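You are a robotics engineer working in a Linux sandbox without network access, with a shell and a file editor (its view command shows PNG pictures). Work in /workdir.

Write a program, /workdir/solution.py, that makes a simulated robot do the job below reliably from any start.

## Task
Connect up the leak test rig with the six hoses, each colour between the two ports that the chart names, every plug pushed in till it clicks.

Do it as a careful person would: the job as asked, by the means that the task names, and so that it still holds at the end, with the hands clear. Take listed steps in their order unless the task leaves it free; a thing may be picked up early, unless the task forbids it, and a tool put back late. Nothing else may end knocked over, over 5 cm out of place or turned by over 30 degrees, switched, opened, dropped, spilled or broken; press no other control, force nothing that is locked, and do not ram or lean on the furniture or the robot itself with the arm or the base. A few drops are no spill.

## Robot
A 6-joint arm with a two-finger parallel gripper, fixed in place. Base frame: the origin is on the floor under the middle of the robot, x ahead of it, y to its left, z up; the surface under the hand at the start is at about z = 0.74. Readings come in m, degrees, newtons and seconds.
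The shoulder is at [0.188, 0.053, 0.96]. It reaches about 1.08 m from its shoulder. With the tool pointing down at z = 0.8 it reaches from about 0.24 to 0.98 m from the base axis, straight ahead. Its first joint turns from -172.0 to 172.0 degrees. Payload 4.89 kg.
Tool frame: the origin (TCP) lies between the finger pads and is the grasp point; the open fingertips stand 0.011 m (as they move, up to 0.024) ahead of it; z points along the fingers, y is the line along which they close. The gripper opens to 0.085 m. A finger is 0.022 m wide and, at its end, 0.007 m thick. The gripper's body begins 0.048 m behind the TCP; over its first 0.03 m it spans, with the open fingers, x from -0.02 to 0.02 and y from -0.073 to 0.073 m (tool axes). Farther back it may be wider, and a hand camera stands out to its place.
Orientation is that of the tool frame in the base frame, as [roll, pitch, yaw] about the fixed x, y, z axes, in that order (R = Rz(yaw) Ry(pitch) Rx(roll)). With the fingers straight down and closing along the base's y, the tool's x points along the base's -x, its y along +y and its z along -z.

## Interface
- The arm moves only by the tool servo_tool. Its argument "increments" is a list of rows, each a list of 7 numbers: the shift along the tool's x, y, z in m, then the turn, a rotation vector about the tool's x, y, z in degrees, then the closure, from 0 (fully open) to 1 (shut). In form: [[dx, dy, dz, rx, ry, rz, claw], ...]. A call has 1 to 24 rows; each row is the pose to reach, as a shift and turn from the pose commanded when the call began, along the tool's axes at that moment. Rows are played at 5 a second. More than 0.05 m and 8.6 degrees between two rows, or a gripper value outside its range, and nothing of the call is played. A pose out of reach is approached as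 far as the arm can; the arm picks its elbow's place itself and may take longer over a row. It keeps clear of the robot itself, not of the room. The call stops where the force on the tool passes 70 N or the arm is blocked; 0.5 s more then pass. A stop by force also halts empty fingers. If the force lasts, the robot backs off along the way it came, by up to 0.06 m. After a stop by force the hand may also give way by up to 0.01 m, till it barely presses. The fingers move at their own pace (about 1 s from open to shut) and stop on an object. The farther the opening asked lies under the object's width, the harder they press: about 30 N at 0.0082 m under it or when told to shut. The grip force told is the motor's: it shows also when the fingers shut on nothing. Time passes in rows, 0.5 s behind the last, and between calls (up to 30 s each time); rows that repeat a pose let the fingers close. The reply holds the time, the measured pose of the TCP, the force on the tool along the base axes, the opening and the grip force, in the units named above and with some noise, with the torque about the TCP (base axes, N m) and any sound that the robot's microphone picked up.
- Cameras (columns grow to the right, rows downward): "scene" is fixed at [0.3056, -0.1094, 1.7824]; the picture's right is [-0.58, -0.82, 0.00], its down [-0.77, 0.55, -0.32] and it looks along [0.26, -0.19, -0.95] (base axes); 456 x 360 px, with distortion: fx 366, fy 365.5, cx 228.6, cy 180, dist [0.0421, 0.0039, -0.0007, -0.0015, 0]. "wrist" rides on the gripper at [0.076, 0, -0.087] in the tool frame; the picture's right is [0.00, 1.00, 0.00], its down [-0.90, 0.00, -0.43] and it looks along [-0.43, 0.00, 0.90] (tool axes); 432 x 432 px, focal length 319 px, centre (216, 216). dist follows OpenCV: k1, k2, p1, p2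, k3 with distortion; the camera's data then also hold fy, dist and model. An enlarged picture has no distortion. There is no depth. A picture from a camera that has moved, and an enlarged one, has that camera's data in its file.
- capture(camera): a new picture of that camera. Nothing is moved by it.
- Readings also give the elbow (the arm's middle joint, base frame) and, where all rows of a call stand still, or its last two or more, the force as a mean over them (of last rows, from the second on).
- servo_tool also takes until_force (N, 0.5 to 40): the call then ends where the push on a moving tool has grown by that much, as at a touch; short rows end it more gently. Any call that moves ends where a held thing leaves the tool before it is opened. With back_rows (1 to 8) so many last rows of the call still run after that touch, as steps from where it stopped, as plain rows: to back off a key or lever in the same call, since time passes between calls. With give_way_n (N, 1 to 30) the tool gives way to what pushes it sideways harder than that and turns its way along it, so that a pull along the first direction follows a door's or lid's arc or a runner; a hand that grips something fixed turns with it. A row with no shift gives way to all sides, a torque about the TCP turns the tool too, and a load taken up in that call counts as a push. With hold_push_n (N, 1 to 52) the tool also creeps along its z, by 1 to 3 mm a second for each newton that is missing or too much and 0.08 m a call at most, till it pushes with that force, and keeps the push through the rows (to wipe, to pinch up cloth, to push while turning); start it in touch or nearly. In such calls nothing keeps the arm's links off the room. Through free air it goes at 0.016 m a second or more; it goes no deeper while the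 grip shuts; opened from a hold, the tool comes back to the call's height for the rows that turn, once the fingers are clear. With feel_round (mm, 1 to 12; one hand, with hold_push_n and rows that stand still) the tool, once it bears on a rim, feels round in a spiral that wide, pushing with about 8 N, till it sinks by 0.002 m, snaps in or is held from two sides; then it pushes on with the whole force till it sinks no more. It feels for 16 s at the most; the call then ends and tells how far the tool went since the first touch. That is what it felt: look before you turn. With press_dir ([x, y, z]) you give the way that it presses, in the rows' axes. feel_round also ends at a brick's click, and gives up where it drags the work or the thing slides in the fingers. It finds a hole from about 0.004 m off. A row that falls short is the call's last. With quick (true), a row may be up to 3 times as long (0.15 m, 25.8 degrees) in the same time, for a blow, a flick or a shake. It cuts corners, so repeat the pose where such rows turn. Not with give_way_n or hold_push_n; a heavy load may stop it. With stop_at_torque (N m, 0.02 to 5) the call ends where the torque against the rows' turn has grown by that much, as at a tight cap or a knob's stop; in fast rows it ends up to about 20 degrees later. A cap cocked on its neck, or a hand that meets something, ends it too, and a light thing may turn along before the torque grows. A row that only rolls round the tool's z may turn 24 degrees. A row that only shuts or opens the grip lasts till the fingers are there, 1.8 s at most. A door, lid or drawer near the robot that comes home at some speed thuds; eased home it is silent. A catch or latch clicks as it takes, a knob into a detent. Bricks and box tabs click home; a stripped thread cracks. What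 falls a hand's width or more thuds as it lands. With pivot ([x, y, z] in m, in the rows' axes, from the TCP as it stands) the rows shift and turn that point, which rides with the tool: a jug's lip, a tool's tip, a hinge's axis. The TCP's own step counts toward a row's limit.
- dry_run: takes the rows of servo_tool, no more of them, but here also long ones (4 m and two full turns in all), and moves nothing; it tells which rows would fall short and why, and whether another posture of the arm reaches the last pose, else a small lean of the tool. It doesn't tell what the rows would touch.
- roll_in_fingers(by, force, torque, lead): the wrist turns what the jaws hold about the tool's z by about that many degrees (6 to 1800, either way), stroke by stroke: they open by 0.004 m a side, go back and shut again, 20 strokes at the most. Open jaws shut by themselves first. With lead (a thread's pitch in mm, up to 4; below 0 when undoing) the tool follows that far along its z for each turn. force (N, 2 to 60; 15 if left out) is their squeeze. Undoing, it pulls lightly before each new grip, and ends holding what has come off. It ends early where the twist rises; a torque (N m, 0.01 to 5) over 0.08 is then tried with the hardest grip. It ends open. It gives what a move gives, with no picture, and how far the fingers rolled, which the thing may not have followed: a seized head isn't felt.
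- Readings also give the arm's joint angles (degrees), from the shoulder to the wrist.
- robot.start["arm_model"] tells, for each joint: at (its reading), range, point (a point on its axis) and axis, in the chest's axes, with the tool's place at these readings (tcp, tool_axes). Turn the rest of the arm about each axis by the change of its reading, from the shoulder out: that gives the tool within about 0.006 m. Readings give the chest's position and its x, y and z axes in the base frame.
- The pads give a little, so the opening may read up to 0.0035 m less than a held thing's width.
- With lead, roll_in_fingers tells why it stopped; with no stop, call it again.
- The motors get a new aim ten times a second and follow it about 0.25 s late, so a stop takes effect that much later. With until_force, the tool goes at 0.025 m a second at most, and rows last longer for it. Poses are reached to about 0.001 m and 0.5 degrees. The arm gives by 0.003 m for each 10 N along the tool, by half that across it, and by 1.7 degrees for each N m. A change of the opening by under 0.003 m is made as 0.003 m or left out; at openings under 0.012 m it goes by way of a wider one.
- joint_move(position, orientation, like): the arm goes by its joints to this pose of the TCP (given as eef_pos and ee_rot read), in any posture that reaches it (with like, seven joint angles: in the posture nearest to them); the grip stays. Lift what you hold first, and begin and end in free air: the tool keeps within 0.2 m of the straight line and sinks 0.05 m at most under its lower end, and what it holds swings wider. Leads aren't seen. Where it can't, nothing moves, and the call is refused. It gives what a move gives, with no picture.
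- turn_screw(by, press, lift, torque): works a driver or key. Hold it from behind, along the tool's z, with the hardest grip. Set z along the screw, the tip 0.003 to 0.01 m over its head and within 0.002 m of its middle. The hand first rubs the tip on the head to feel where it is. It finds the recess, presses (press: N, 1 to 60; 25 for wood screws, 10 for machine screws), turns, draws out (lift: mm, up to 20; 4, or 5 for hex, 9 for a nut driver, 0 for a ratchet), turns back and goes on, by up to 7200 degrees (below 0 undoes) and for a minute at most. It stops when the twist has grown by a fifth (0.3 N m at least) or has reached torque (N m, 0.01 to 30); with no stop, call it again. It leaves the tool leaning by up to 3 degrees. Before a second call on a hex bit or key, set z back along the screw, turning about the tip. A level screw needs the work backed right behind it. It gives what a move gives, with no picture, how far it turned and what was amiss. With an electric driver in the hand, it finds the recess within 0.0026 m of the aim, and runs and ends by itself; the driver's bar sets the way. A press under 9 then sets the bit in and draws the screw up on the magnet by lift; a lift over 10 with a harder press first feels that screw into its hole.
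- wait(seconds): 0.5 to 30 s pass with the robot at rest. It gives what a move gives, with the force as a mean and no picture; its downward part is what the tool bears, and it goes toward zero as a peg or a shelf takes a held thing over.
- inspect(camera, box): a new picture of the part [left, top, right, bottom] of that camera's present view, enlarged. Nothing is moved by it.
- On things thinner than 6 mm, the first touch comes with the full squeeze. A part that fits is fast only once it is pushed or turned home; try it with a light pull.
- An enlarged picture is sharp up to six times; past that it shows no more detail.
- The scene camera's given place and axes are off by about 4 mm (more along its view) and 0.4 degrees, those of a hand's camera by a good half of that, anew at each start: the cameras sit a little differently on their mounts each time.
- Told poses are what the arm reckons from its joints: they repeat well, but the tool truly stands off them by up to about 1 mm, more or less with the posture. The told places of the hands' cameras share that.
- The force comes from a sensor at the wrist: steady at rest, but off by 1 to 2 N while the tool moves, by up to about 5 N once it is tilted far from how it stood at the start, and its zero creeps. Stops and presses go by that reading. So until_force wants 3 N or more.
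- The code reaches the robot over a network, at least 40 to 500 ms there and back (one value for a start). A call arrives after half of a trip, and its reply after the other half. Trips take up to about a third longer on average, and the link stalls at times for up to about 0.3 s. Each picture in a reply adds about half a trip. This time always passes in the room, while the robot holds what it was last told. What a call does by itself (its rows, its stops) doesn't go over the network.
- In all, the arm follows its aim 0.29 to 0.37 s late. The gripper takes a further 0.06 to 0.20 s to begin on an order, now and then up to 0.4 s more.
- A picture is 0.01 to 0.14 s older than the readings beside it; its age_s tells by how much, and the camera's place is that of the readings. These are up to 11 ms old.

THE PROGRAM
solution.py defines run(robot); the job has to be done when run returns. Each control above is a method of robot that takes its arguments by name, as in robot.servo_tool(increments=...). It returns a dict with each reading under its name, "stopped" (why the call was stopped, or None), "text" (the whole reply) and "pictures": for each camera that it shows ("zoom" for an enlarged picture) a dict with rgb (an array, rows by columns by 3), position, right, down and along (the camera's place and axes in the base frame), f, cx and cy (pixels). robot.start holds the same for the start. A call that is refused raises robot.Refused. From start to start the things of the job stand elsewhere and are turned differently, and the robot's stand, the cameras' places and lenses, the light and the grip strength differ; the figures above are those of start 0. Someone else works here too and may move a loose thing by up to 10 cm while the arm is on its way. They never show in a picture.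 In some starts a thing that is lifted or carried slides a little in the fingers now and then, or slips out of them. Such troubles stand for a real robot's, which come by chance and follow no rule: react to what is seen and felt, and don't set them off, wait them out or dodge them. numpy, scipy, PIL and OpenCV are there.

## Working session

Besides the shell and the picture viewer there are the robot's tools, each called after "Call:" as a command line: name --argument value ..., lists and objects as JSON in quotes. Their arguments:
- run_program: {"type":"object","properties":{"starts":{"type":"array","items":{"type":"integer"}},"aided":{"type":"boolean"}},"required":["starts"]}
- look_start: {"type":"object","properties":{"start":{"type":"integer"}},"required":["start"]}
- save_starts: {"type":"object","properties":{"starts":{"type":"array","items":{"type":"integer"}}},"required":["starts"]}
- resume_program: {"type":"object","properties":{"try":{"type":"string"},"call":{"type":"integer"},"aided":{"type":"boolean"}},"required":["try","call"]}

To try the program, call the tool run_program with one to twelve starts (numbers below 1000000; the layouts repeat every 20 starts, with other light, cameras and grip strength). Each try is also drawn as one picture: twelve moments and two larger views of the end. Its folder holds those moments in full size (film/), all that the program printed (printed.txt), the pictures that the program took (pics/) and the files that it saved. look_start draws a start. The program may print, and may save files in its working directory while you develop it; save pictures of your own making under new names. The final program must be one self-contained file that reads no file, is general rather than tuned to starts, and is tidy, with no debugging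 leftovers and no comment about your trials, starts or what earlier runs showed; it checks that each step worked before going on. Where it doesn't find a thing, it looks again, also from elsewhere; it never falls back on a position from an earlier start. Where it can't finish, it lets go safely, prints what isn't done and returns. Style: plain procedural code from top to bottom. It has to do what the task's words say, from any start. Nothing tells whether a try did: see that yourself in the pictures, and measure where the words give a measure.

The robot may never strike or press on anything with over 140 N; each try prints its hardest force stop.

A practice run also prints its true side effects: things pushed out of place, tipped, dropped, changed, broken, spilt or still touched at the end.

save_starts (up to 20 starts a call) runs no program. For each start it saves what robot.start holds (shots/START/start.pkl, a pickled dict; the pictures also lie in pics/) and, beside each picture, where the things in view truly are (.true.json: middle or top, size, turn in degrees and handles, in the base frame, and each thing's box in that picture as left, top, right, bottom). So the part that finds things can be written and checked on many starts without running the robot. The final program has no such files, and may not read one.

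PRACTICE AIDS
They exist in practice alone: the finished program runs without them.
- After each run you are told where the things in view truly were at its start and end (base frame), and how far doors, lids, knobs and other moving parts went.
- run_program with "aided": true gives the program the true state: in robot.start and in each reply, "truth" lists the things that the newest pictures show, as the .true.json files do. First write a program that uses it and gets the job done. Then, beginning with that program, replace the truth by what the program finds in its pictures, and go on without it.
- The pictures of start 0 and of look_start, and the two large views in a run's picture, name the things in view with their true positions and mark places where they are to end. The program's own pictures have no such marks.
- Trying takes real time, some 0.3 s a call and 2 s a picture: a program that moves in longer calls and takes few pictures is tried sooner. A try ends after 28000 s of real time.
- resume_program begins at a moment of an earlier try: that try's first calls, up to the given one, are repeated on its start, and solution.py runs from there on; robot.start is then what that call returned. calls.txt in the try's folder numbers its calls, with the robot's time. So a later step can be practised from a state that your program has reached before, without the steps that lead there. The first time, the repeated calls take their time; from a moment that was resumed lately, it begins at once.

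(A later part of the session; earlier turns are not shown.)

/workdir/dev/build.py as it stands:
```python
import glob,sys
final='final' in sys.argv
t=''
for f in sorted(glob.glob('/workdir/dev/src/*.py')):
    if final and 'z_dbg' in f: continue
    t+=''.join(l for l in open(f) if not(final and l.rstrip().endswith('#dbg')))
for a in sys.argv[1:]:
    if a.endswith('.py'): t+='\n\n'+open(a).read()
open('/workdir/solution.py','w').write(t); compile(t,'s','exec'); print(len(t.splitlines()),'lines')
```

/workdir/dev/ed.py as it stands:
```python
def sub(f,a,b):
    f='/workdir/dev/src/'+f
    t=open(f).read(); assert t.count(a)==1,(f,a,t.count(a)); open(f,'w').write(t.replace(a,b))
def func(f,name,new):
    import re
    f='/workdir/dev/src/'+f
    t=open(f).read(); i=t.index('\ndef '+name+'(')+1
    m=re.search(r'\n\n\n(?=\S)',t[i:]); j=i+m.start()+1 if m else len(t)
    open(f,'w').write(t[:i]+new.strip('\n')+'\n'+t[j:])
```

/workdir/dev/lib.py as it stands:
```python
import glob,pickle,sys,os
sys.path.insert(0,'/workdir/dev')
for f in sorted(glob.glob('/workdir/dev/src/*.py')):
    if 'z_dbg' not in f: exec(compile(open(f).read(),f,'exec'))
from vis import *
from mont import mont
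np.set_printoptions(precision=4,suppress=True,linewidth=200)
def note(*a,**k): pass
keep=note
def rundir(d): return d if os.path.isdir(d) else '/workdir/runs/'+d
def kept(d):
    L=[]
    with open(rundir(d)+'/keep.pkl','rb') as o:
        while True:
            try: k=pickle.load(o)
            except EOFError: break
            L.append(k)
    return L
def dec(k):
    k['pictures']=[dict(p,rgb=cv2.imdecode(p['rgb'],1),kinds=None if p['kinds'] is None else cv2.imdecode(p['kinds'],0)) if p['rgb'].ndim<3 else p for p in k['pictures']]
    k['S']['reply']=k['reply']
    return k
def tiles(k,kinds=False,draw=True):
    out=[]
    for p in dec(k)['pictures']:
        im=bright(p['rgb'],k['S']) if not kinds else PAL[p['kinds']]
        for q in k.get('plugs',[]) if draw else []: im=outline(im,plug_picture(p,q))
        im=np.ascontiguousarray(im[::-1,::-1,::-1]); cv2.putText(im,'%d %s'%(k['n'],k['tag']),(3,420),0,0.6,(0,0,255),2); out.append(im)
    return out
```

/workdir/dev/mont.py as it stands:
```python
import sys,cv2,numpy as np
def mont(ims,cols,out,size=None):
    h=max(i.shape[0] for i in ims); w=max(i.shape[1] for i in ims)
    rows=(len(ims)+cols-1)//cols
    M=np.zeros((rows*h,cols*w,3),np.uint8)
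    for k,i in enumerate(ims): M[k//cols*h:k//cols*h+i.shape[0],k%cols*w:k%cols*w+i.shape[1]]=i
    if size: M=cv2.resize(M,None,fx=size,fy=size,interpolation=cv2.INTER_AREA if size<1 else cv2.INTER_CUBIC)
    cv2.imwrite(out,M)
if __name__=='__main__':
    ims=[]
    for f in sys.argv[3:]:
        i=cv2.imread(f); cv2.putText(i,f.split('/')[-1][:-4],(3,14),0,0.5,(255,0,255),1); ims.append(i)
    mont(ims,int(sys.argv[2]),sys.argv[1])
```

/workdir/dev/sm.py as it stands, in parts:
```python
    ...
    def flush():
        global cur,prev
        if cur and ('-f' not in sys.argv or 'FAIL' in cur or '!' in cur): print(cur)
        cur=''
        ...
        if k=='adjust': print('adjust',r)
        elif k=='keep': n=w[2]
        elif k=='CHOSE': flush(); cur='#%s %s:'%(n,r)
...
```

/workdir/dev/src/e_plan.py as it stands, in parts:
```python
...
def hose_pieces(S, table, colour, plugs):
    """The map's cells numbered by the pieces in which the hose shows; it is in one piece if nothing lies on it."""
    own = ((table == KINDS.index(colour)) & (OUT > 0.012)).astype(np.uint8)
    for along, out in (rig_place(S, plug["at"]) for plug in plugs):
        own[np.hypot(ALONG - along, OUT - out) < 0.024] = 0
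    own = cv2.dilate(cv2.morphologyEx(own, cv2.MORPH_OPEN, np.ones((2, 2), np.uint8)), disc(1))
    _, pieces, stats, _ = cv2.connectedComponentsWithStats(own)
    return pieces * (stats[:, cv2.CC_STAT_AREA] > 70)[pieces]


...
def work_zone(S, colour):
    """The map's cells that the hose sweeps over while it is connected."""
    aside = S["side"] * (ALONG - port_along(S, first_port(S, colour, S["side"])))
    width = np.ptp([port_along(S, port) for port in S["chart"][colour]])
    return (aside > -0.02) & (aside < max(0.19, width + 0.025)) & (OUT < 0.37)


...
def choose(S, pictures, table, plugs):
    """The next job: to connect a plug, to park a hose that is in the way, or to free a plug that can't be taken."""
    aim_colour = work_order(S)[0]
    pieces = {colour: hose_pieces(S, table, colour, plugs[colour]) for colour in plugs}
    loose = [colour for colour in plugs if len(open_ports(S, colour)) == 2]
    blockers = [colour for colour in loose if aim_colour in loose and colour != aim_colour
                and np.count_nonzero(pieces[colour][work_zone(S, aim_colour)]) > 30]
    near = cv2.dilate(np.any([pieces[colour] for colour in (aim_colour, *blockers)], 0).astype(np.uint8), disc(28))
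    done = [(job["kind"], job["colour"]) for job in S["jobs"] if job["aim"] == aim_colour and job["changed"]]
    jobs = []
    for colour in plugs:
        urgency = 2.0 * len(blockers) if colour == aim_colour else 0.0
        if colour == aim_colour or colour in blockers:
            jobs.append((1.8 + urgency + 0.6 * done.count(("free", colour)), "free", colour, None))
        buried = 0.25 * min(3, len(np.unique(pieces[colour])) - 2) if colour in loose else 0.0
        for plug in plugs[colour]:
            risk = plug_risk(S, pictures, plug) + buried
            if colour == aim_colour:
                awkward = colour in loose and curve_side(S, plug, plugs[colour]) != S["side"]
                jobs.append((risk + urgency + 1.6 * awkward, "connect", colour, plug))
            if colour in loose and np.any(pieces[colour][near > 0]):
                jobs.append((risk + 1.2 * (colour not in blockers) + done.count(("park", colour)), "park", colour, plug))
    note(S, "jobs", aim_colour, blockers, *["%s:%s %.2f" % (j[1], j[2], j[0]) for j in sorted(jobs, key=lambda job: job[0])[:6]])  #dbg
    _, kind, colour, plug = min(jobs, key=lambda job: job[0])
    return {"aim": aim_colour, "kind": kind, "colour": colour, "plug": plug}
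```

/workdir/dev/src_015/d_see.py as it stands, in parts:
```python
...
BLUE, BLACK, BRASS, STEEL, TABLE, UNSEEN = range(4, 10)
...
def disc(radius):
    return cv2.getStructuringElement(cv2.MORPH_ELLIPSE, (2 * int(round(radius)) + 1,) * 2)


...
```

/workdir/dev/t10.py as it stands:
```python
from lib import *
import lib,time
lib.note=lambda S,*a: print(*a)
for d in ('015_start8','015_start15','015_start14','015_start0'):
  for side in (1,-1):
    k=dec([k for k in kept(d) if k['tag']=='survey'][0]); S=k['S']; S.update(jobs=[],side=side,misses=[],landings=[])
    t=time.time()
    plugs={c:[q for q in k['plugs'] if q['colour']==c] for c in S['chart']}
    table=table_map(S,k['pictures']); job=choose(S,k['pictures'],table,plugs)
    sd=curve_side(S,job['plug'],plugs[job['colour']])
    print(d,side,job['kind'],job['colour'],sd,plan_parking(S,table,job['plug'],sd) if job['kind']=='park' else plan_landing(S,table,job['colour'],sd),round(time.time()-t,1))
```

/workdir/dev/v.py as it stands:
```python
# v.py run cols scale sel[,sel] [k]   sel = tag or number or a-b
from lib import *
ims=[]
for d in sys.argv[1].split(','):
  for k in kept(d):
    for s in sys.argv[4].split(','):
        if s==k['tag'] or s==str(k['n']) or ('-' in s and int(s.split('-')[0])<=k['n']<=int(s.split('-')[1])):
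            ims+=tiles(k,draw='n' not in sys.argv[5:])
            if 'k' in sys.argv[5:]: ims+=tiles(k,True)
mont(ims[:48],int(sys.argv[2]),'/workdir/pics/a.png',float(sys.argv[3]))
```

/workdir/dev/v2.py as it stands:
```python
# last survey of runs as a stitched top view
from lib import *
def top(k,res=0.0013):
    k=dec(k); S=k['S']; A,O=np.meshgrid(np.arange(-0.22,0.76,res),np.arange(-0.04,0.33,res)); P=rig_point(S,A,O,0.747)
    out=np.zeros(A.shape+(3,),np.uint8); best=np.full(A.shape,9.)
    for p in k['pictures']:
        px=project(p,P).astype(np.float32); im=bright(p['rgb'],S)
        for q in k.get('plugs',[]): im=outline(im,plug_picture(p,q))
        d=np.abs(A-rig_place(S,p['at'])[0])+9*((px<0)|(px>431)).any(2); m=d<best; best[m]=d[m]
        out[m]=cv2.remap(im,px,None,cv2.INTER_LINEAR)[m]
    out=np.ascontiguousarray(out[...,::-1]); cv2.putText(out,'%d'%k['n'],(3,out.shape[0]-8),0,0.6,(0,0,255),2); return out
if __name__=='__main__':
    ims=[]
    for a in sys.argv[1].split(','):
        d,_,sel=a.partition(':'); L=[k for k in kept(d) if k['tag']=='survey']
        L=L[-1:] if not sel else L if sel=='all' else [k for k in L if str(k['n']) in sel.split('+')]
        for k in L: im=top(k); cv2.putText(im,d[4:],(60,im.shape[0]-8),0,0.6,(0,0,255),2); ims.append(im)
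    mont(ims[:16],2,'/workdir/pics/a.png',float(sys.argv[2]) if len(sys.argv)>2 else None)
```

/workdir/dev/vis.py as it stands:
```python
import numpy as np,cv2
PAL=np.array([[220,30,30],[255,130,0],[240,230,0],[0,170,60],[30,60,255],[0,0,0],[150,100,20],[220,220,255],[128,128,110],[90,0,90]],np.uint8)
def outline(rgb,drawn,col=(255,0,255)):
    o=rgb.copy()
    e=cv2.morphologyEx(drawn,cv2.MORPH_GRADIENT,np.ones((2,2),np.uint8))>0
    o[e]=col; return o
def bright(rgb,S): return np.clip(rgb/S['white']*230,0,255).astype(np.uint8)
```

```bash
cd /workdir/dev; python3 - <<'EOF'
from ed import *
sub('e_plan.py','''    for along, out in (rig_place''','''    if colour == "black":
        own[cv2.dilate((table < BLACK).astype(np.uint8), disc(2)) > 0] = 0
    for along, out in (rig_place''')
sub('e_plan.py','[work_zone(S, aim_colour)]) > 30]','[work_zone(S, aim_colour)]) > 50]')
EOF
python3 t10.py | grep jobs; python3 - <<'EOF'
t=open('/workdir/dev/sm.py').read()
t=t.replace("        elif k=='keep'","        elif k=='names': x=[float(v) for v in re.findall(r'-?[\\d.]+',r)]; print('names',*map(int,x[:12]),'min %.2f'%min(x[12:24]),'margin %.2f'%min(a-b for a,b in zip(x[12:24],x[24:36])),'white',*x[36:])\n        elif k=='keep'")
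t=t.replace("'FAIL' in cur or","'FAIL' in cur or 'MISS' in cur or 'free' in cur or")
open('/workdir/dev/sm.py','w').write(t)
EOF
python3 build.py
```

```text
jobs red ['blue', 'green'] park:green 0.33 park:blue 0.44 park:blue 0.45 park:green 0.51 park:red 1.68 park:red 1.73
jobs black ['yellow', 'orange'] park:yellow 0.10 park:yellow 0.13 park:orange 0.76 park:orange 1.39 park:black 1.76 park:black 1.77
jobs red ['green'] park:green 0.33 park:green 0.39 park:red 1.37 park:red 1.46 free:green 1.80 connect:red 2.26
jobs black ['yellow', 'orange'] park:orange 0.03 park:yellow 0.09 park:yellow 0.19 park:orange 0.21 free:yellow 1.80 free:orange 1.80
jobs red ['blue'] park:blue 0.28 park:blue 0.41 park:red 1.44 park:red 1.57 free:blue 1.80 connect:red 2.24
jobs black ['yellow', 'orange'] park:orange 0.31 park:orange 0.32 park:yellow 0.62 park:green 1.54 park:black 1.61 park:black 1.62
jobs red ['blue', 'green'] park:green 0.06 park:green 0.06 park:blue 0.34 park:blue 0.35 park:red 1.34 park:red 1.45
jobs black ['yellow'] park:yellow 0.04 park:yellow 0.07 park:black 1.32 park:black 1.37 park:orange 1.65 free:yellow 1.80
1287 lines
```

Call:
run_program --starts '[8,15,7,13,2,4]'

```text
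start 8: the program ran to its end; ended at 1873 s after 1043 calls; force stops 0; side effects: none; picture: runs/016_start8/film.png
truly, at the start (base frame, m): red hose middle [0.592, 0.126, 0.746]; red hose plug middle [0.683, 0.183, 0.747], turned -74.0 degrees; red hose plug middle [0.699, 0.143, 0.747], turned -66.0 degrees; yellow hose middle [0.618, -0.064, 0.744]; yellow hose plug middle [0.722, -0.029, 0.747], turned -88.0 degrees; yellow hose plug middle [0.724, -0.093, 0.747], turned -88.0 degrees; blue hose middle [0.511, 0.21, 0.744]; blue hose plug middle [0.609, 0.255, 0.747], turned -82.0 degrees; blue hose plug middle [0.618, 0.21, 0.747], turned -73.0 degrees; green hose middle [0.608, 0.08, 0.746]; green hose plug middle [0.708, 0.043, 0.748], turned -126.0 degrees; green hose plug middle [0.687, 0.009, 0.747], turned -116.0 degrees; orange hose middle [0.508, -0.207, 0.745]; orange hose plug middle [0.615, -0.176, 0.747], turned -90.0 degrees; orange hose plug middle [0.612, -0.241, 0.748], turned -91.0 degrees; black hose middle [0.623, -0.221, 0.744]
truly, at the end (base frame, m): red hose middle [0.657, 0.191, 0.767]; red hose plug middle [0.757, 0.269, 0.78], turned -89.0 degrees; red hose plug middle [0.757, 0.115, 0.78], turned -91.0 degrees; yellow hose middle [0.656, 0.143, 0.764]; yellow hose plug middle [0.757, 0.211, 0.78], turned -89.0 degrees; yellow hose plug middle [0.757, 0.077, 0.78], turned -90.0 degrees; blue hose middle [0.666, 0.066, 0.767]; blue hose plug middle [0.757, 0.172, 0.78], turned -89.0 degrees; blue hose plug middle [0.757, -0.038, 0.78], turned -92.0 degrees; green hose middle [0.654, -0.03, 0.765]; green hose plug middle [0.757, 0.019, 0.78], turned -90.0 degrees; green hose plug middle [0.757, -0.077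, 0.78], turned -90.0 degrees; orange hose middle [0.654, -0.174, 0.767]; orange hose plug middle [0.757, -0.115, 0.78], turned -89.0 degrees; orange hose plug middle [0.757, -0.231, 0.78], turned -90.0 degrees; black hose middle [0.654, -0.223, 0.764]
All six hoses are connected as the chart says.
20 p--ppccccpppcccccccc

start 15: the program ran to its end; ended at 1651 s after 913 calls; force stops 0; side effects: none; picture: runs/016_start15/film.png
truly, at the start (base frame, m): red hose middle [0.564, -0.059, 0.744]; red hose plug middle [0.671, -0.069, 0.747], turned -112.0 degrees; red hose plug middle [0.658, -0.114, 0.747], turned -104.0 degrees; yellow hose middle [0.583, -0.371, 0.747]; yellow hose plug middle [0.667, -0.299, 0.747], turned -66.0 degrees; yellow hose plug middle [0.692, -0.359, 0.748], turned -67.0 degrees; blue hose middle [0.49, 0.116, 0.746]; blue hose plug middle [0.591, 0.098, 0.749], turned 90.0 degrees; blue hose plug middle [0.576, 0.069, 0.747], turned 50.0 degrees; green hose middle [0.495, -0.203, 0.744]; green hose plug middle [0.601, -0.175, 0.747], turned -92.0 degrees; green hose plug middle [0.599, -0.238, 0.747], turned -92.0 degrees; orange hose middle [0.557, -0.557, 0.744]; orange hose plug middle [0.667, -0.547, 0.747], turned -102.0 degrees; orange hose plug middle [0.653, -0.61, 0.747], turned -102.0 degrees; black hose middle [0.539, -0.39, 0.746]
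truly, at the end (base frame, m): red hose middle [0.608, -0.057, 0.765]; red hose plug middle [0.707, 0.019, 0.78], turned -89.0 degrees; red hose plug middle [0.707, -0.135, 0.78], turned -90.0 degrees; yellow hose middle [0.606, -0.104, 0.766]; yellow hose plug middle [0.707, -0.039, 0.78], turned -89.0 degrees; yellow hose plug middle [0.707, -0.172, 0.78], turned -91.0 degrees; blue hose middle [0.615, -0.184, 0.772]; blue hose plug middle [0.707, -0.078, 0.78], turned 93.0 degrees; orange hose middle [0.605, -0.421, 0.764]; orange hose plug middle [0.708, -0.481, 0.78], turned -90.0 degrees; black hose middle [0.604, -0.469, 0.767]; black hose plug middle [0.708, -0.519, 0.78], turned -91.0 degrees
All six hoses are connected as the chart says.
16 pccccp-pcccccccc

start 7: the program ran to its end; ended at 1734 s after 939 calls; force stops 0; side effects: none; picture: runs/016_start7/film.png
truly, at the start (base frame, m): red hose middle [0.723, 0.031, 0.744]; red hose plug middle [0.832, 0.045, 0.747], turned -99.0 degrees; red hose plug middle [0.822, -0.018, 0.747], turned -99.0 degrees; yellow hose middle [0.704, -0.231, 0.744]; yellow hose plug middle [0.794, -0.168, 0.747], turned -72.0 degrees; yellow hose plug middle [0.814, -0.229, 0.747], turned -72.0 degrees; blue hose middle [0.634, 0.15, 0.744]; blue hose plug middle [0.735, 0.194, 0.747], turned -83.0 degrees; blue hose plug middle [0.743, 0.13, 0.747], turned -83.0 degrees; green hose middle [0.658, -0.098, 0.744]; green hose plug middle [0.753, -0.044, 0.747], turned -77.0 degrees; green hose plug middle [0.767, -0.106, 0.747], turned -77.0 degrees; orange hose middle [0.762, -0.553, 0.744]; orange hose plug middle [0.834, -0.47, 0.747], turned -58.0 degrees; orange hose plug middle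 [0.868, -0.524, 0.747], turned -58.0 degrees; black hose middle [0.629, -0.356, 0.744]
truly, at the end (base frame, m): red hose middle [0.758, 0.043, 0.764]; red hose plug middle [0.857, 0.119, 0.78], turned -89.0 degrees; red hose plug middle [0.857, -0.035, 0.78], turned -90.0 degrees; yellow hose middle [0.756, -0.004, 0.765]; yellow hose plug middle [0.857, 0.061, 0.78], turned -89.0 degrees; yellow hose plug middle [0.857, -0.072, 0.78], turned -92.0 degrees; blue hose middle [0.766, -0.082, 0.769]; blue hose plug middle [0.857, 0.023, 0.78], turned -89.0 degrees; blue hose plug middle [0.857, -0.189, 0.78], turned -91.0 degrees; green hose middle [0.754, -0.178, 0.767]; green hose plug middle [0.857, -0.131, 0.78], turned -90.0 degrees; green hose plug middle [0.857, -0.227, 0.78], turned -90.0 degrees; orange hose middle [0.755, -0.32, 0.764]; orange hose plug middle [0.857, -0.265, 0.78], turned -89.0 degrees; orange hose plug middle [0.857, -0.381, 0.78], turned -90.0 degrees; black hose middle [0.754, -0.37, 0.766]
All six hoses are connected as the chart says.
17 ppccccccpccccpfcc

start 13: the program ran to its end; ended at 1713 s after 888 calls; force stops 0; side effects: none; picture: runs/016_start13/film.png
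truly, at the start (base frame, m): red hose middle [0.14, 0.797, 0.752]; red hose plug middle [0.228, 0.863, 0.747], turned -73.0 degrees; red hose plug middle [0.247, 0.802, 0.747], turned -73.0 degrees; yellow hose middle [0.361, 0.587, 0.744]; yellow hose plug middle [0.387, 0.696, 0.747], turned -28.0 degrees; yellow hose plug middle [0.436, 0.663, 0.747], turned -28.0 degrees; blue hose middle [0.075, 0.709, 0.744]; blue hose plug middle [0.107, 0.814, 0.747], turned -34.0 degrees; blue hose plug middle [0.16, 0.779, 0.747], turned -34.0 degrees; green hose middle [0.223, 0.646, 0.744]; green hose plug middle [0.269, 0.747, 0.747], turned -42.0 degrees; green hose plug middle [0.317, 0.704, 0.747], turned -42.0 degrees; orange hose middle [0.596, 0.411, 0.744]; orange hose plug middle [0.58, 0.52, 0.747], turned -9.0 degrees; orange hose plug middle [0.643, 0.51, 0.747], turned -9.0 degrees; black hose middle [0.443, 0.507, 0.744]
truly, at the end (base frame, m): red hose middle [0.19, 0.81, 0.775]; red hose plug middle [0.204, 0.938, 0.78], turned -44.0 degrees; red hose plug middle [0.313, 0.829, 0.78], turned -46.0 degrees; yellow hose middle [0.222, 0.776, 0.766]; yellow hose plug middle [0.245, 0.896, 0.78], turned -44.0 degrees; yellow hose plug middle [0.34, 0.802, 0.78], turned -46.0 degrees; blue hose middle [0.281, 0.73, 0.769]; blue hose plug middle [0.272, 0.87, 0.78], turned -43.0 degrees; blue hose plug middle [0.421, 0.72, 0.78], turned -47.0 degrees; green hose middle [0.342, 0.653, 0.766]; green hose plug middle [0.381, 0.761, 0.78], turned -44.0 degrees; green hose plug middle [0.449, 0.693, 0.78], turned -45.0 degrees; orange hose middle [0.445, 0.551, 0.768]; orange hose plug middle [0.476, 0.666, 0.78], turned -45.0 degrees; orange hose plug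 middle [0.557, 0.584, 0.78], turned -45.0 degrees; black hose middle [0.477, 0.518, 0.767]
All six hoses are connected as the chart says.
16 pccccccccpcccccc

start 2: the program ran to its end; ended at 2160 s after 943 calls; force stops 0; side effects: none; picture: runs/016_start2/film.png
truly, at the start (base frame, m): red hose middle [0.558, 0.071, 0.744]; red hose plug middle [0.669, 0.079, 0.747], turned -103.0 degrees; red hose plug middle [0.654, 0.017, 0.747], turned -103.0 degrees; yellow hose middle [0.519, -0.193, 0.744]; yellow hose plug middle [0.622, -0.22, 0.747], turned -120.0 degrees; yellow hose plug middle [0.608, -0.251, 0.747], turned -106.0 degrees; blue hose middle [0.563, 0.227, 0.744]; blue hose plug middle [0.667, 0.191, 0.747], turned -126.0 degrees; blue hose plug middle [0.63, 0.139, 0.747], turned -126.0 degrees; green hose middle [0.571, -0.102, 0.744]; green hose plug middle [0.677, -0.074, 0.747], turned -91.0 degrees; green hose plug middle [0.674, -0.124, 0.747], turned -85.0 degrees; orange hose middle [0.662, -0.485, 0.744]; orange hose plug middle [0.769, -0.493, 0.747], turned -111.0 degrees; orange hose plug middle [0.757, -0.536, 0.747], turned -103.0 degrees; black hose middle [0.579, -0.274, 0.746]
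truly, at the end (base frame, m): red hose middle [0.608, 0.043, 0.764]; red hose plug middle [0.707, 0.119, 0.78], turned -89.0 degrees; red hose plug middle [0.707, -0.034, 0.78], turned -91.0 degrees; yellow hose middle [0.606, -0.005, 0.765]; yellow hose plug middle [0.707, 0.061, 0.779], turned -90.0 degrees; yellow hose plug middle [0.707, -0.072, 0.78], turned -91.0 degrees; blue hose middle [0.615, -0.081, 0.77]; blue hose plug middle [0.707, 0.023, 0.78], turned -89.0 degrees; blue hose plug middle [0.707, -0.188, 0.78], turned -92.0 degrees; green hose middle [0.604, -0.177, 0.768]; green hose plug middle [0.707, -0.131, 0.78], turned -90.0 degrees; green hose plug middle [0.708, -0.227, 0.78], turned -90.0 degrees; orange hose middle [0.605, -0.321, 0.767]; orange hose plug middle [0.708, -0.265, 0.78], turned -90.0 degrees; orange hose plug middle [0.708, -0.381, 0.78], turned -91.0 degrees; black hose middle [0.604, -0.368, 0.772]
All six hoses are connected as the chart says.
17 pccccccccpccpcccc

start 4: the program ran to its end; ended at 1686 s after 927 calls; force stops 0; side effects: none; picture: runs/016_start4/film.png
truly, at the start (base frame, m): red hose middle [0.508, 0.451, 0.744]; red hose plug middle [0.534, 0.559, 0.747], turned -30.0 degrees; red hose plug middle [0.589, 0.527, 0.747], turned -30.0 degrees; yellow hose middle [0.687, 0.251, 0.744]; yellow hose plug middle [0.74, 0.348, 0.747], turned -46.0 degrees; yellow hose plug middle [0.785, 0.302, 0.747], turned -46.0 degrees; blue hose middle [0.48, 0.613, 0.744]; blue hose plug middle [0.526, 0.713, 0.747], turned -41.0 degrees; blue hose plug middle [0.574, 0.671, 0.747], turned -41.0 degrees; green hose middle [0.624, 0.332, 0.744]; green hose plug middle [0.68, 0.427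, 0.747], turned -48.0 degrees; green hose plug middle [0.723, 0.38, 0.747], turned -48.0 degrees; orange hose middle [0.733, 0.042, 0.745]; orange hose plug middle [0.758, 0.149, 0.748], turned -30.0 degrees; orange hose plug middle [0.814, 0.117, 0.747], turned -30.0 degrees; black hose middle [0.771, 0.171, 0.744]
truly, at the end (base frame, m): red hose middle [0.541, 0.46, 0.764]; red hose plug middle [0.558, 0.584, 0.78], turned -44.0 degrees; red hose plug middle [0.666, 0.475, 0.78], turned -46.0 degrees; yellow hose middle [0.573, 0.426, 0.764]; yellow hose plug middle [0.599, 0.543, 0.78], turned -44.0 degrees; yellow hose plug middle [0.693, 0.449, 0.78], turned -46.0 degrees; blue hose middle [0.634, 0.377, 0.769]; blue hose plug middle [0.626, 0.516, 0.78], turned -44.0 degrees; blue hose plug middle [0.775, 0.367, 0.78], turned -46.0 degrees; green hose middle [0.693, 0.302, 0.769]; green hose plug middle [0.734, 0.408, 0.78], turned -45.0 degrees; orange hose middle [0.797, 0.2, 0.765]; orange hose plug middle [0.91, 0.23, 0.78], turned -46.0 degrees; black hose middle [0.831, 0.164, 0.768]; black hose plug middle [0.938, 0.204, 0.78], turned -45.0 degrees
All six hoses are connected as the chart says.
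17 ppccccfccpfcccccc
```

```bash
cd /workdir/dev; python3 sm.py 016_start8,016_start15,016_start7,016_start13,016_start2,016_start4 -f; python3 v2.py 016_start8,016_start15,016_start7,016_start13,016_start2,016_start4 1.0
```

```text
== 016_start8
adjust 48 0.446 [ 2.235 -2.769 -5.444 3.327 4.41 -3.199] [0.772 0.271 0.78 ] -0.044 0.540
names 0 3 8 10 4 1 7 5 2 6 11 9 min 0.79 margin 0.20 white 201.0 216.0 220.0
#25 park orange: 0.92/0.92 s0.511 d0.164 z0.7508 yaw-2 pitch-4.0 roll2 c0.38 c0.19 !stop:2: the held thing left the too MISSED 
#28 park orange: 0.92/0.91 s0.445 d0.160 z0.7495 yaw-2 pitch1.0 roll2 c0.43 c0.46 MISSED 
#57 park red: 0.88/0.87 s0.089 d0.093 z0.7490 yaw16 pitch-0.5 roll4 c0.00 c0.00 PARK [-0.25 0.11] !thud !stop:1: the held thing left the too
seats 0.76/2.5 0.92/2.0 0.89/2.5 0.90/2.0 0.95/2.0 0.90/2.0 0.90/2.0 0.87/1.5 0.81/2.0 0.86/2.0 0.94/1.5 0.94/1.5
== 016_start15
adjust 50 0.501 [ 1.14 -1.45 -4.79 0.666 -2.024 -0.173] [0.719 0.02 0.781] 0.065 0.538
names 0 3 8 10 4 1 7 5 2 6 11 9 min 0.75 margin 0.19 white 225.0 227.0 225.0
#48 connect blue: 0.90/0.88 s-0.053 d0.148 z0.7482 yaw-40 pitch-3.0 roll4 c0.28 c0.27 !down5.151 MISSED 
seats 0.86/1.0 0.94/1.5 0.89/2.0 0.84/1.5 0.88/2.5 0.93/1.0 0.85/1.5 0.82/1.5 0.89/1.5 0.87/1.0 0.90/1.5 0.88/1.0
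== 016_start7
adjust 49 0.479 [ 0.773 -1.689 6.508 -1.336 3.835 2.235] [0.87 0.117 0.781] 0.019 0.536
names 0 3 8 10 4 1 7 5 2 6 11 9 min 0.78 margin 0.21 white 200.0 200.0 201.0
#84 free black: DRAG [-0.161 0.213] [-0.115 0.252]
seats 0.85/1.0 0.92/1.0 0.89/1.0 0.84/1.5 0.86/1.0 0.90/0.5 0.77/0.5 0.76/0.5 0.79/1.0 0.86/1.0 0.89/1.0 0.85/1.0
== 016_start13
adjust 50 0.531 [-2.73 -0.328 2.37 -0.475 0.953 -2.574] [0.213 0.948 0.781] 44.987 0.538
names 0 3 8 10 4 1 7 5 2 6 11 9 min 0.78 margin 0.22 white 235.0 230.0 229.0
#40 connect orange: 0.87/0.83 s0.369 d0.109 z0.7482 yaw52 pitch-1.5 roll44 c0.00 c0.00 !stop:2: the held thing left the too FAILED
#53 connect green: 0.81/0.80 s0.192 d0.159 z0.7470 yaw75 pitch-1.0 roll-6 c0.20 c0.00 !thud !stop:3: the held thing left the too FAILED
#84 connect red: !stop:5: the arm was blocked (forear 0.91/0.89 s0.765 d0.021 z0.7485 yaw5 pitch2.5 roll0 c0.00 c0.00 LAND 3 [0.13 0.18] | h0.81(0.6,0.8,-0.5,p3) t0.5 | h0.80(0.0,0.0,0.2,p0) S p12.9 pull-5.9
seats 0.79/1.5 0.89/2.0 0.88/1.5 0.89/1.5 0.90/1.5 0.88/1.5 0.87/1.5 0.86/1.5 0.83/1.0 0.88/1.0 0.91/1.5 0.89/2.5
== 016_start2
adjust 50 0.384 [-0.866 -0.799 -5.238 -0.299 -1.365 -2.782] [0.721 0.121 0.781] 0.077 0.539
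names 0 3 8 10 4 1 7 5 2 6 11 9 min 0.85 margin 0.22 white 224.0 232.0 223.0
#35 connect yellow: 0.93/0.92 s0.337 d0.103 z0.7480 yaw-31 pitch0.5 roll6 c0.29 c0.19 LAND 1 [0.08 0.18] !thud !stop:6: the held thing left the too FAILED
#43 connect yellow: 0.87/0.86 s0.221 d0.169 z0.7475 yaw-77 pitch-1.0 roll6 c0.18 c0.00 !thud !stop:8: the held thing left the too FAILED
seats 0.86/1.0 0.88/2.0 0.88/1.5 0.87/1.0 0.90/2.0 0.87/1.0 0.86/1.5 0.85/1.5 0.89/1.0 0.85/1.5 0.89/1.5 0.85/1.0
== 016_start4
adjust 48 0.322 [ 1.288 1.827 -2.164 -1.12 3.718 1.497] [0.566 0.595 0.781] 44.993 0.538
names 0 3 8 10 4 1 7 5 2 6 11 9 min 0.77 margin 0.22 white 211.0 208.0 206.0
#22 park green: 0.93/0.92 s0.198 d0.042 z0.7475 yaw-3 pitch0.0 roll4 c0.00 c0.00 PARK [-0.25 0.02] !stop:3: the held thing left the too
#48 free blue: DRAG [-0.037 0.063] [-0.024 0.202]
#62 free green: DRAG [-0.209 0.189] [-0.148 0.268]
seats 0.85/2.0 0.90/1.0 0.94/1.0 0.89/2.5 0.89/1.5 0.92/1.0 0.79/1.0 0.80/2.0 0.90/1.0 0.88/1.5 0.93/2.0 0.93/1.0
```

View /workdir/pics/a.png

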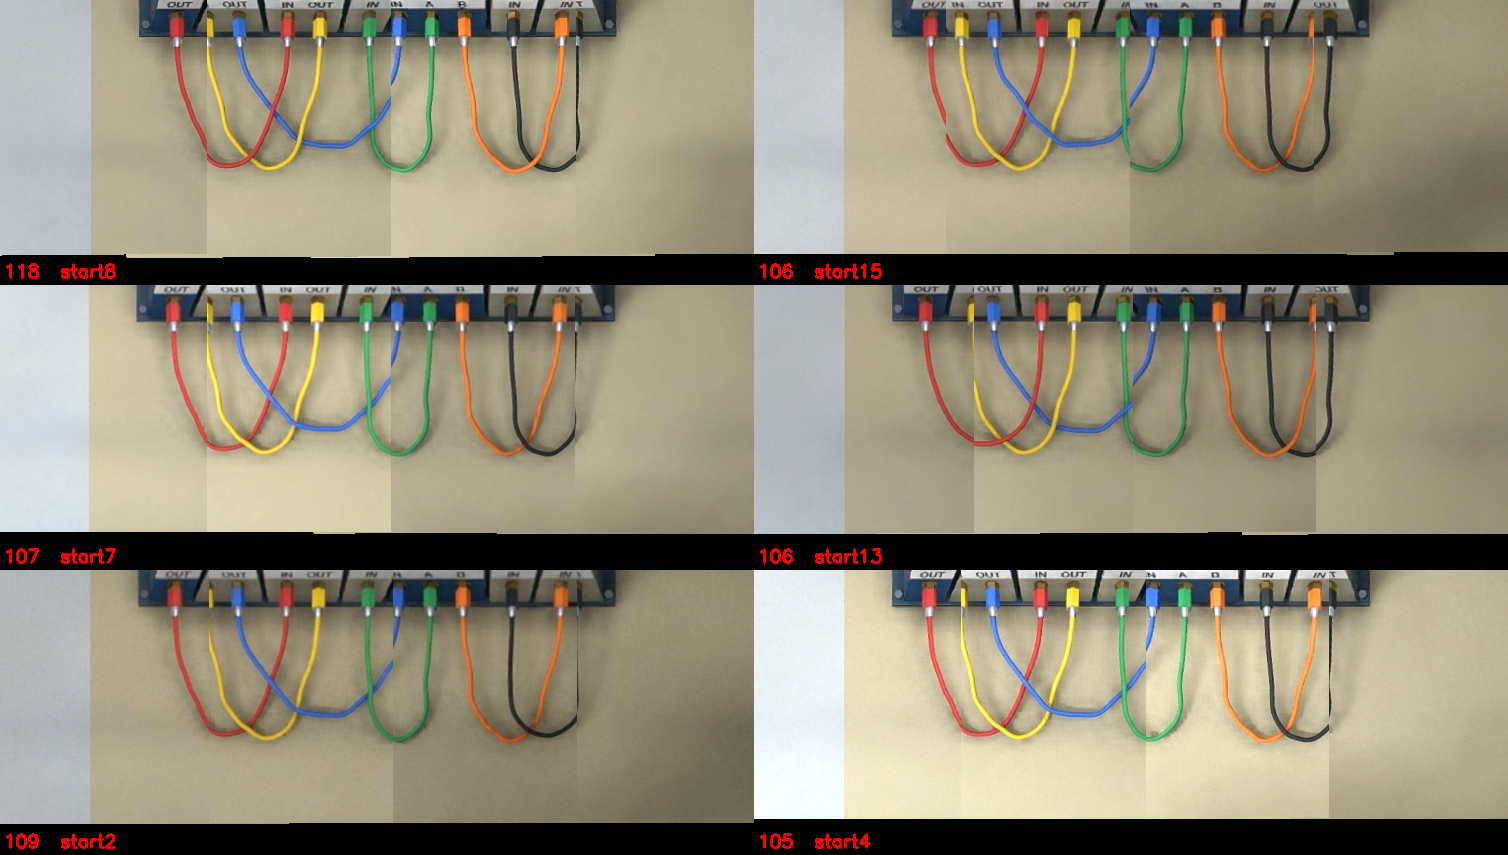

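```bash
cd /workdir/dev; grep -n -B8 -A4 "blocked" ../runs/016_start13/log.txt | cut -c1-260; grep -n -i "blocked" ../runs/016_start13/calls.txt | cut -c1-400; for r in 7 4 8 15; do echo == $r; grep -B3 -A1 "CHOSE free" ../runs/016_start$r/log.txt | grep -v " mv " | cut -c1-300; done; grep -A28 "keep 25 " ../runs/016_start8/log.txt | cut -c1-220
```

```text
827-1477.7    mv 8 {} [0.0909, 0.5908, 1.0474] [-0.7, -1.0, -0.2] 0.085  
828-1480.8    mv 8 {} [-0.0836, 0.7633, 1.048] [-0.6, -1.3, -0.7] 0.085  
829-1480.8    keep 84 survey
830-1480.8 survey red 0.63(0.676,0.051,17) red 0.59(0.765,0.021,4)
831-1480.8 jobs red [] connect:red 1.18 park:red 1.77 free:red 1.80 connect:red 2.17 park:red 2.38
832-1480.8 CHOSE connect red
833-1489.2    mv 20 {} [0.6515, 0.467, 0.9337] [-1.5, -1.5, -0.6] 0.085  
834-1490.5    mv 2 {} [0.6876, 0.4523, 0.9282] [-1.5, -1.3, -0.5] 0.085  
835:1493.6    mv 5 {} [0.7547, 0.3867, 0.9296] [-1.7, -0.8, -0.5] 0.085 stopped in row 5: the arm was blocked (forearm on  
836-1493.6    keep 85 close
837-1493.6 close red 0.91/0.89 s0.765 d0.021 z0.7485 yaw5 pitch2.5 roll0
838-1493.6 grip cost 0.000
839-1496.8    mv 5 {} [0.7264, 0.3785, 0.8468] [-1.3, -2.1, -0.7] 0.023  
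== 7
1476.9    keep 84 survey
1476.9 survey black 0.72(-0.255,0.132,15) black 0.69(-0.169,0.113,2)
1476.9 jobs black [] free:black 1.80 connect:black 1.89 connect:black 1.97 park:black 2.49 park:black 4.17
1476.9 CHOSE free black
1476.9 DRAG [-0.161  0.213] [-0.115  0.252]
== 4
 673.1    keep 48 survey
 673.1 survey orange 0.78(0.451,0.184,17) orange 0.75(0.514,0.166,15) green 0.42(-0.162,0.037,-17) green 0.41(-0.248,0.022,-4) blue 0.59(-0.048,-0.055,4) blue 0.38(-0.114,-0.050,8) black 0.79(0.416,0.054,0) black 0.70(0.480,0.056,-2)
 673.1 jobs blue [] free:blue 1.80 connect:blue 3.58 park:blue 4.47 park:blue 4.78 connect:blue 4.87
 673.1 CHOSE free blue
 673.1 DRAG [-0.037  0.063] [-0.024  0.202]
--
1024.5    keep 62 survey
1024.5 survey orange 0.80(0.472,0.169,-6) orange 0.77(0.509,0.168,8) green 0.44(-0.248,0.021,-4) green 0.43(-0.162,0.037,-17) black 0.81(-0.042,0.131,-15) black 0.57(-0.127,0.112,-4)
1024.5 jobs green [] free:green 1.80 connect:green 1.87 park:green 2.72 park:green 3.07 connect:green 3.12
1024.5 CHOSE free green
1024.5 DRAG [-0.209  0.189] [-0.148  0.268]
== 8
== 15
 170.8    keep 25 survey
 170.8 survey red 0.65(0.090,0.093,15) red 0.63(0.128,0.077,26) orange 0.84(0.446,0.162,0) orange 0.82(0.510,0.163,-4) yellow 0.77(0.724,0.133,-26) yellow 0.76(0.614,0.108,-2) green 0.71(0.258,0.089,-26) green 0.67(0.222
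 170.8 jobs black ['orange'] park:orange 0.66 park:orange 1.14 park:black 1.78 free:orange 1.80 park:black 1.90 connect:black 2.70
 170.8 CHOSE park orange
 199.2    mv 9 {} [0.6119, -0.1586, 0.9292] [-0.1, -0.1, 0.5] 0.085  
 201.4    mv 6 {} [0.613, -0.3196, 0.93] [0.2, -0.2, 0.4] 0.085  
 201.4    keep 26 close
 201.4 close orange 0.92/0.92 s0.511 d0.164 z0.7508 yaw-2 pitch-4.0 roll2
 201.4 grip cost 0.385
 204.6    mv 6 {} [0.5947, -0.2394, 0.8497] [0.3, -0.9, 0.6] 0.023  
 204.6    keep 27 above
 204.6 above orange 0.92/0.91 s0.511 d0.164 z0.7503 yaw-2 pitch-4.0 roll2
 204.6 grip cost 0.193
 208.8    mv 3 {'until_force': 6} [0.5812, -0.2387, 0.7992] [0.7, -1.1, 0.6] 0.023  
 210.0    mv 1 {'until_force': 5} [0.5859, -0.2393, 0.7874] [0.8, -1.3, 0.3] 0.023  
 212.7    mv 10 {'until_force': 4} [0.5918, -0.2393, 0.7714] [1.3, -1.0, 0.4] 0.023  
 212.7 down [-0.127 -0.066  0.602]
 214.6    mv 2 {} [0.5908, -0.2396, 0.7762] [0.9, -0.8, 3.0] 0.000 stopped in row 2: the held thing left the tool; th 
 214.6 shut 0.000 29.700
 214.6 MISSED
 216.1    mv 2 {} [0.5907, -0.2397, 0.7751] [0.5, -1.5, 0.1] 0.023  
 218.2    mv 7 {} [0.5458, -0.239, 0.9397] [0.9, -1.5, -0.3] 0.023  
 220.1    mv 6 {} [0.6198, -0.3786, 1.0485] [-0.6, 0.2, 0.2] 0.085  
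 222.5    mv 7 {} [0.6182, -0.1395, 1.0481] [-0.7, 0.1, 0.1] 0.085  
 225.0    mv 8 {} [0.6183, 0.101, 1.048] [-0.6, -0.1, 0.5] 0.085  
 227.4    mv 7 {} [0.6202, 0.3408, 1.0485] [-0.8, 0.1, 0.4] 0.085  
 232.2    mv 6 {} [0.4298, 0.3497, 1.0488] [-0.3, 0.0, 0.1] 0.085  
 234.8    mv 8 {} [0.4297, 0.1042, 1.0496] [-0.4, 0.1, 0.2] 0.085  
 237.4    mv 8 {} [0.4298, -0.1429, 1.0478] [-0.2, 0.1, 0.3] 0.085  
```

```bash
cd /workdir/dev; sed -i 's/np.arange(-0.22,0.76,res),np.arange(-0.04,0.33,res)/np.arange(-0.36,0.94,res),np.arange(-0.06,0.42,res)/; s/def top(k,res=0.0013)/def top(k,res=0.0016)/; s/d=np.abs(A-rig_place(S,p\[.at.\])\[0\])+9/d=np.hypot(A-rig_place(S,p["at"])[0],O-rig_place(S,p["at"])[1])+9/' v2.py; python3 v2.py 016_start7:79+84+85,016_start4:25+43+48+49+62+63,016_start13:84,016_start8:25+57 1.0
```

```text
(no output)
```

View /workdir/pics/a.png

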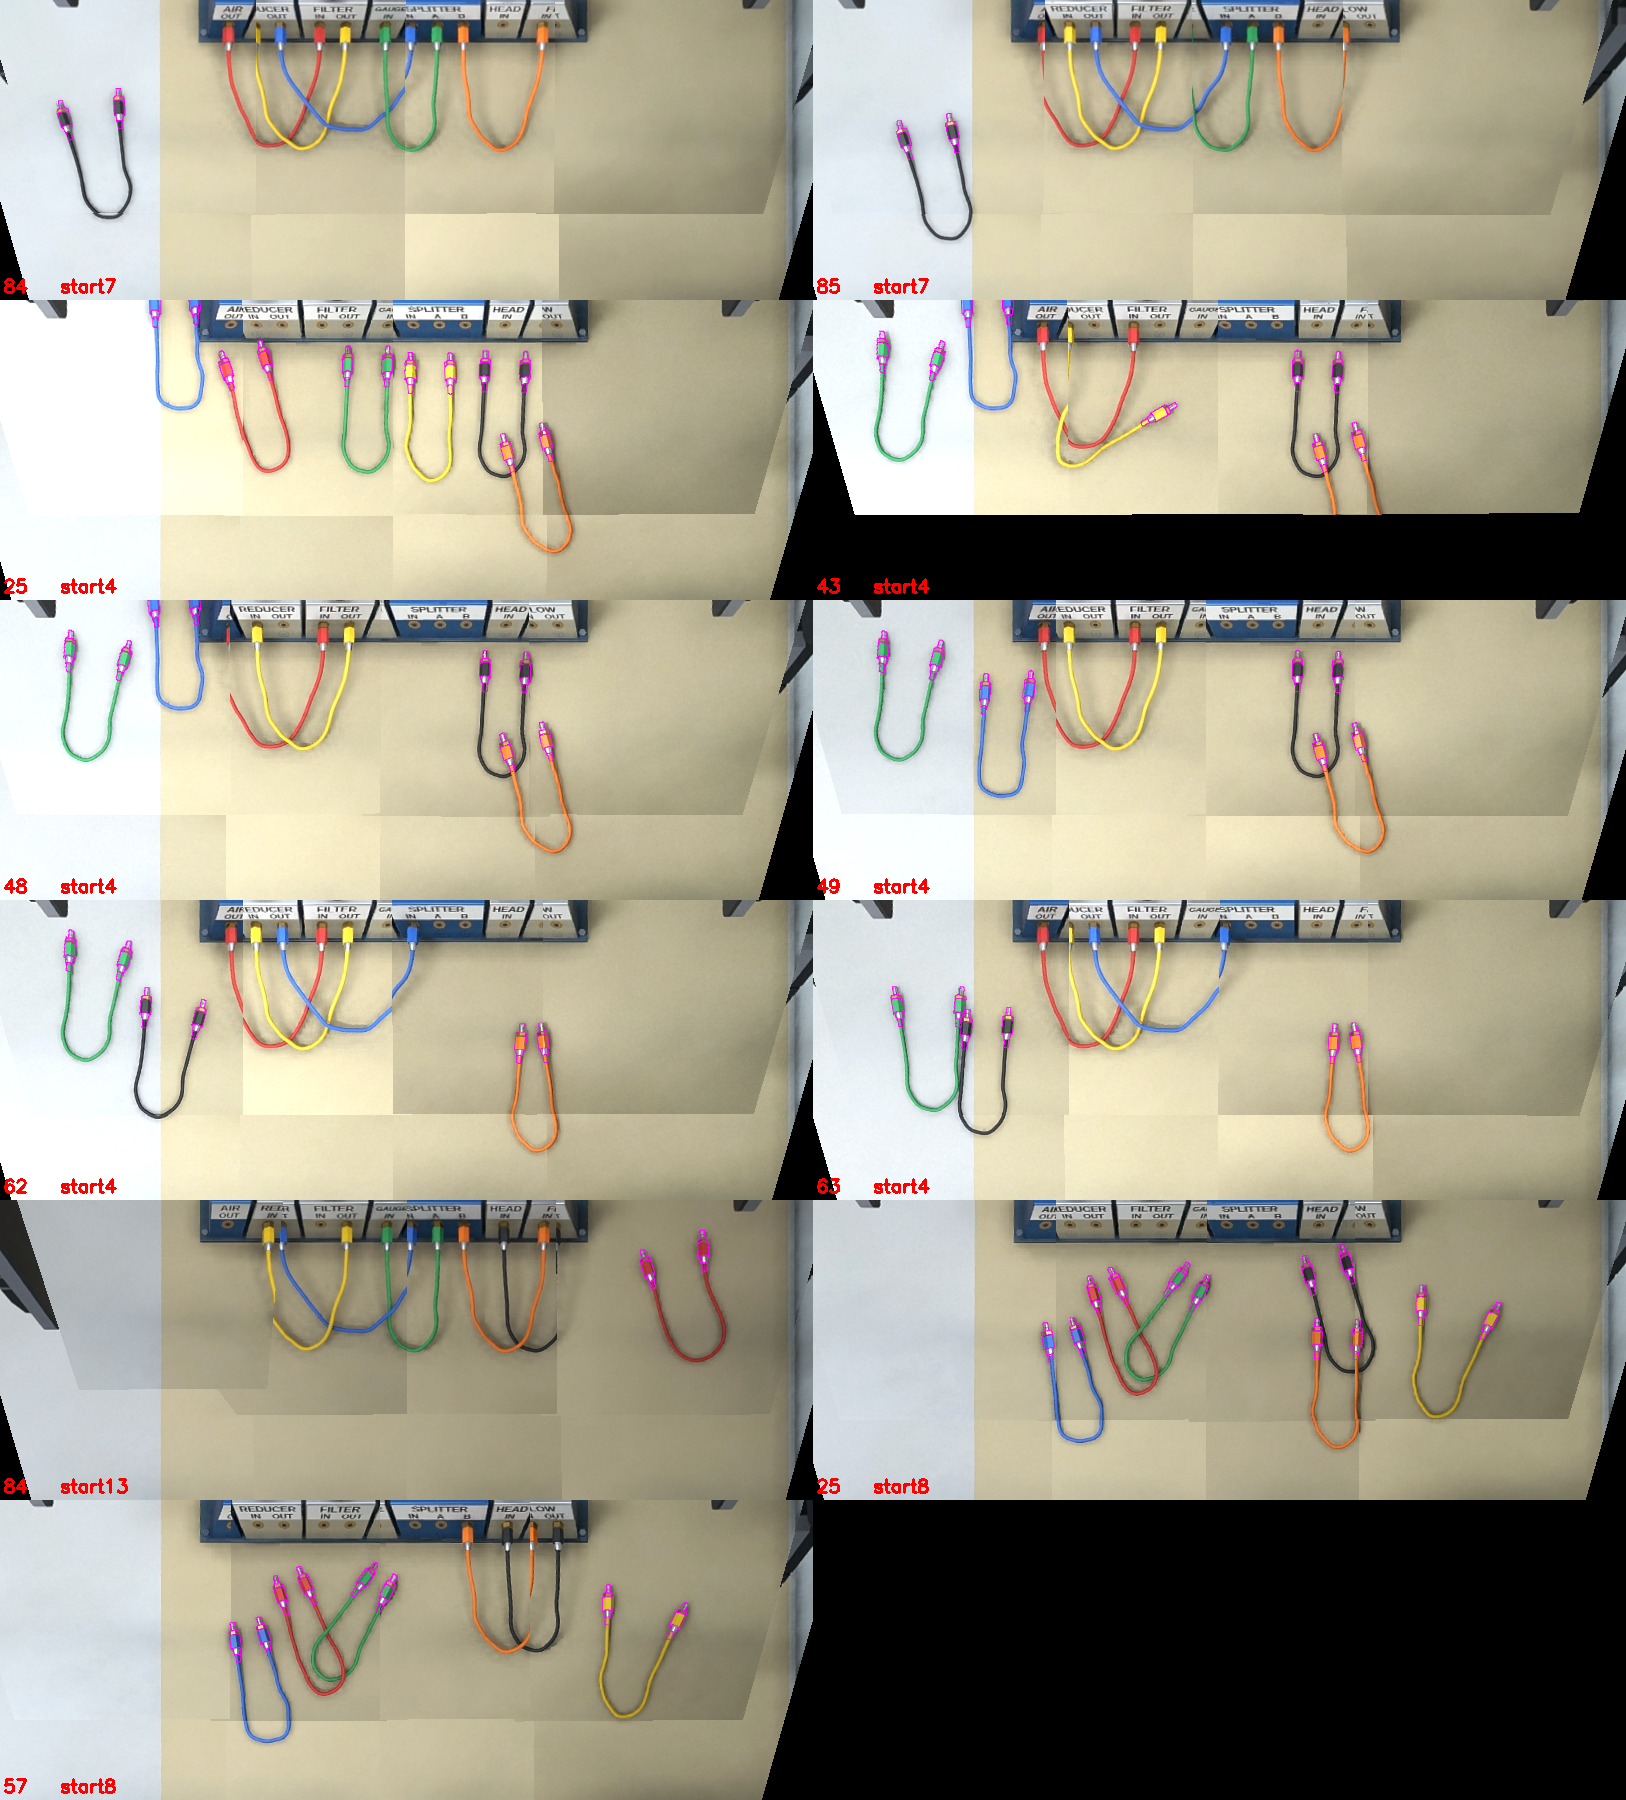

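```bash
cd /workdir/dev; python3 - <<'EOF'
from lib import *
st=pickle.load(open('/workdir/shots/13/start.pkl','rb'))
am=st['arm_model']; print(am)
k=[k for k in kept('016_start13') if k['n']==85][0]; r=k['reply']; S=k['S']; print(r['stopped']); print({a:b for a,b in r.items() if a not in('text',)})
EOF
python3 v.py 016_start7,016_start4 4 0.9 84,62 k n; python3 - <<'EOF'
import cv2
a=cv2.imread('/workdir/pics/a.png'); print(a.shape)
EOF
```

```text
{'at': [87.65, 4.05, 0.0, 85.54, 89.69, 90.06, 87.66], 'range': [[-170.0, 170.0], [-95.0, 112.0], [0.0, 0.0], [2.0, 164.0], [-66.0, 273.0], [-170.0, 170.0], [-175.0, 175.0]], 'point': [[0.06, 0.0, 0.0], [-0.0779, 0.0057, 0.0], [-0.0779, 0.0057, 0.0], [0.0542, 0.0303, 0.4239], [0.0703, 0.4219, 0.4268], [-0.0566, 0.4271, 0.4268], [-0.0524, 0.5272, 0.327]], 'axis': [[0.0, 0.0, 1.0], [-0.9992, 0.041, 0.0], [0.0, 0.0, 0.0], [-0.9992, 0.041, 0.0], [0.9992, -0.041, 0.0], [-0.041, -0.9992, -0.0018], [0.0012, 0.0017, -1.0]], 'slides': [False, False, False, False, False, False, False], 'tcp': [-0.0522, 0.5275, 0.1849], 'tool_axes': [[-1.0, 0.0001, -0.0012], [0.0001, 1.0, 0.0017], [0.0012, 0.0017, -1.0]]}
stopped in row 5: the arm was blocked (forearm on something outside); the commanded pose is now the measured one
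{'stopped': 'stopped in row 5: the arm was blocked (forearm on something outside); the commanded pose is now the measured one', 'time_s': 1493.6, 'eef_pos': [0.7547, 0.3867, 0.9296], 'ee_rot': [-179.9, 9.9, -134.8], 'wrist_force': [-1.7, -0.8, -0.5], 'torque': [0.1, -0.26, -0.04], 'opening': 0.0853, 'grip_force': 0.1, 'joint angles': [18.0, 40.3, 0.0, 69.3, 118.5, 85.6, -26.8], 'elbow': [0.3191, 0.0921, 1.2841], "joints allow a turn about the tool's z of": [200.0, -140.0], 'the forearm leant on something, up to 57 N': '', 'chest position': [-0.0002, 0.0001, 0.9601], 'chest axes': [[1.0, -0.0001, 0.0], [0.0001, 1.0, 0.0], [0.0, 0.0, 1.0]], 'stops so far': 1, 'stopped in row 5': 'the arm was blocked (forearm on something outside); the commanded pose is now the measured one'}
(3888, 1555, 3)
```

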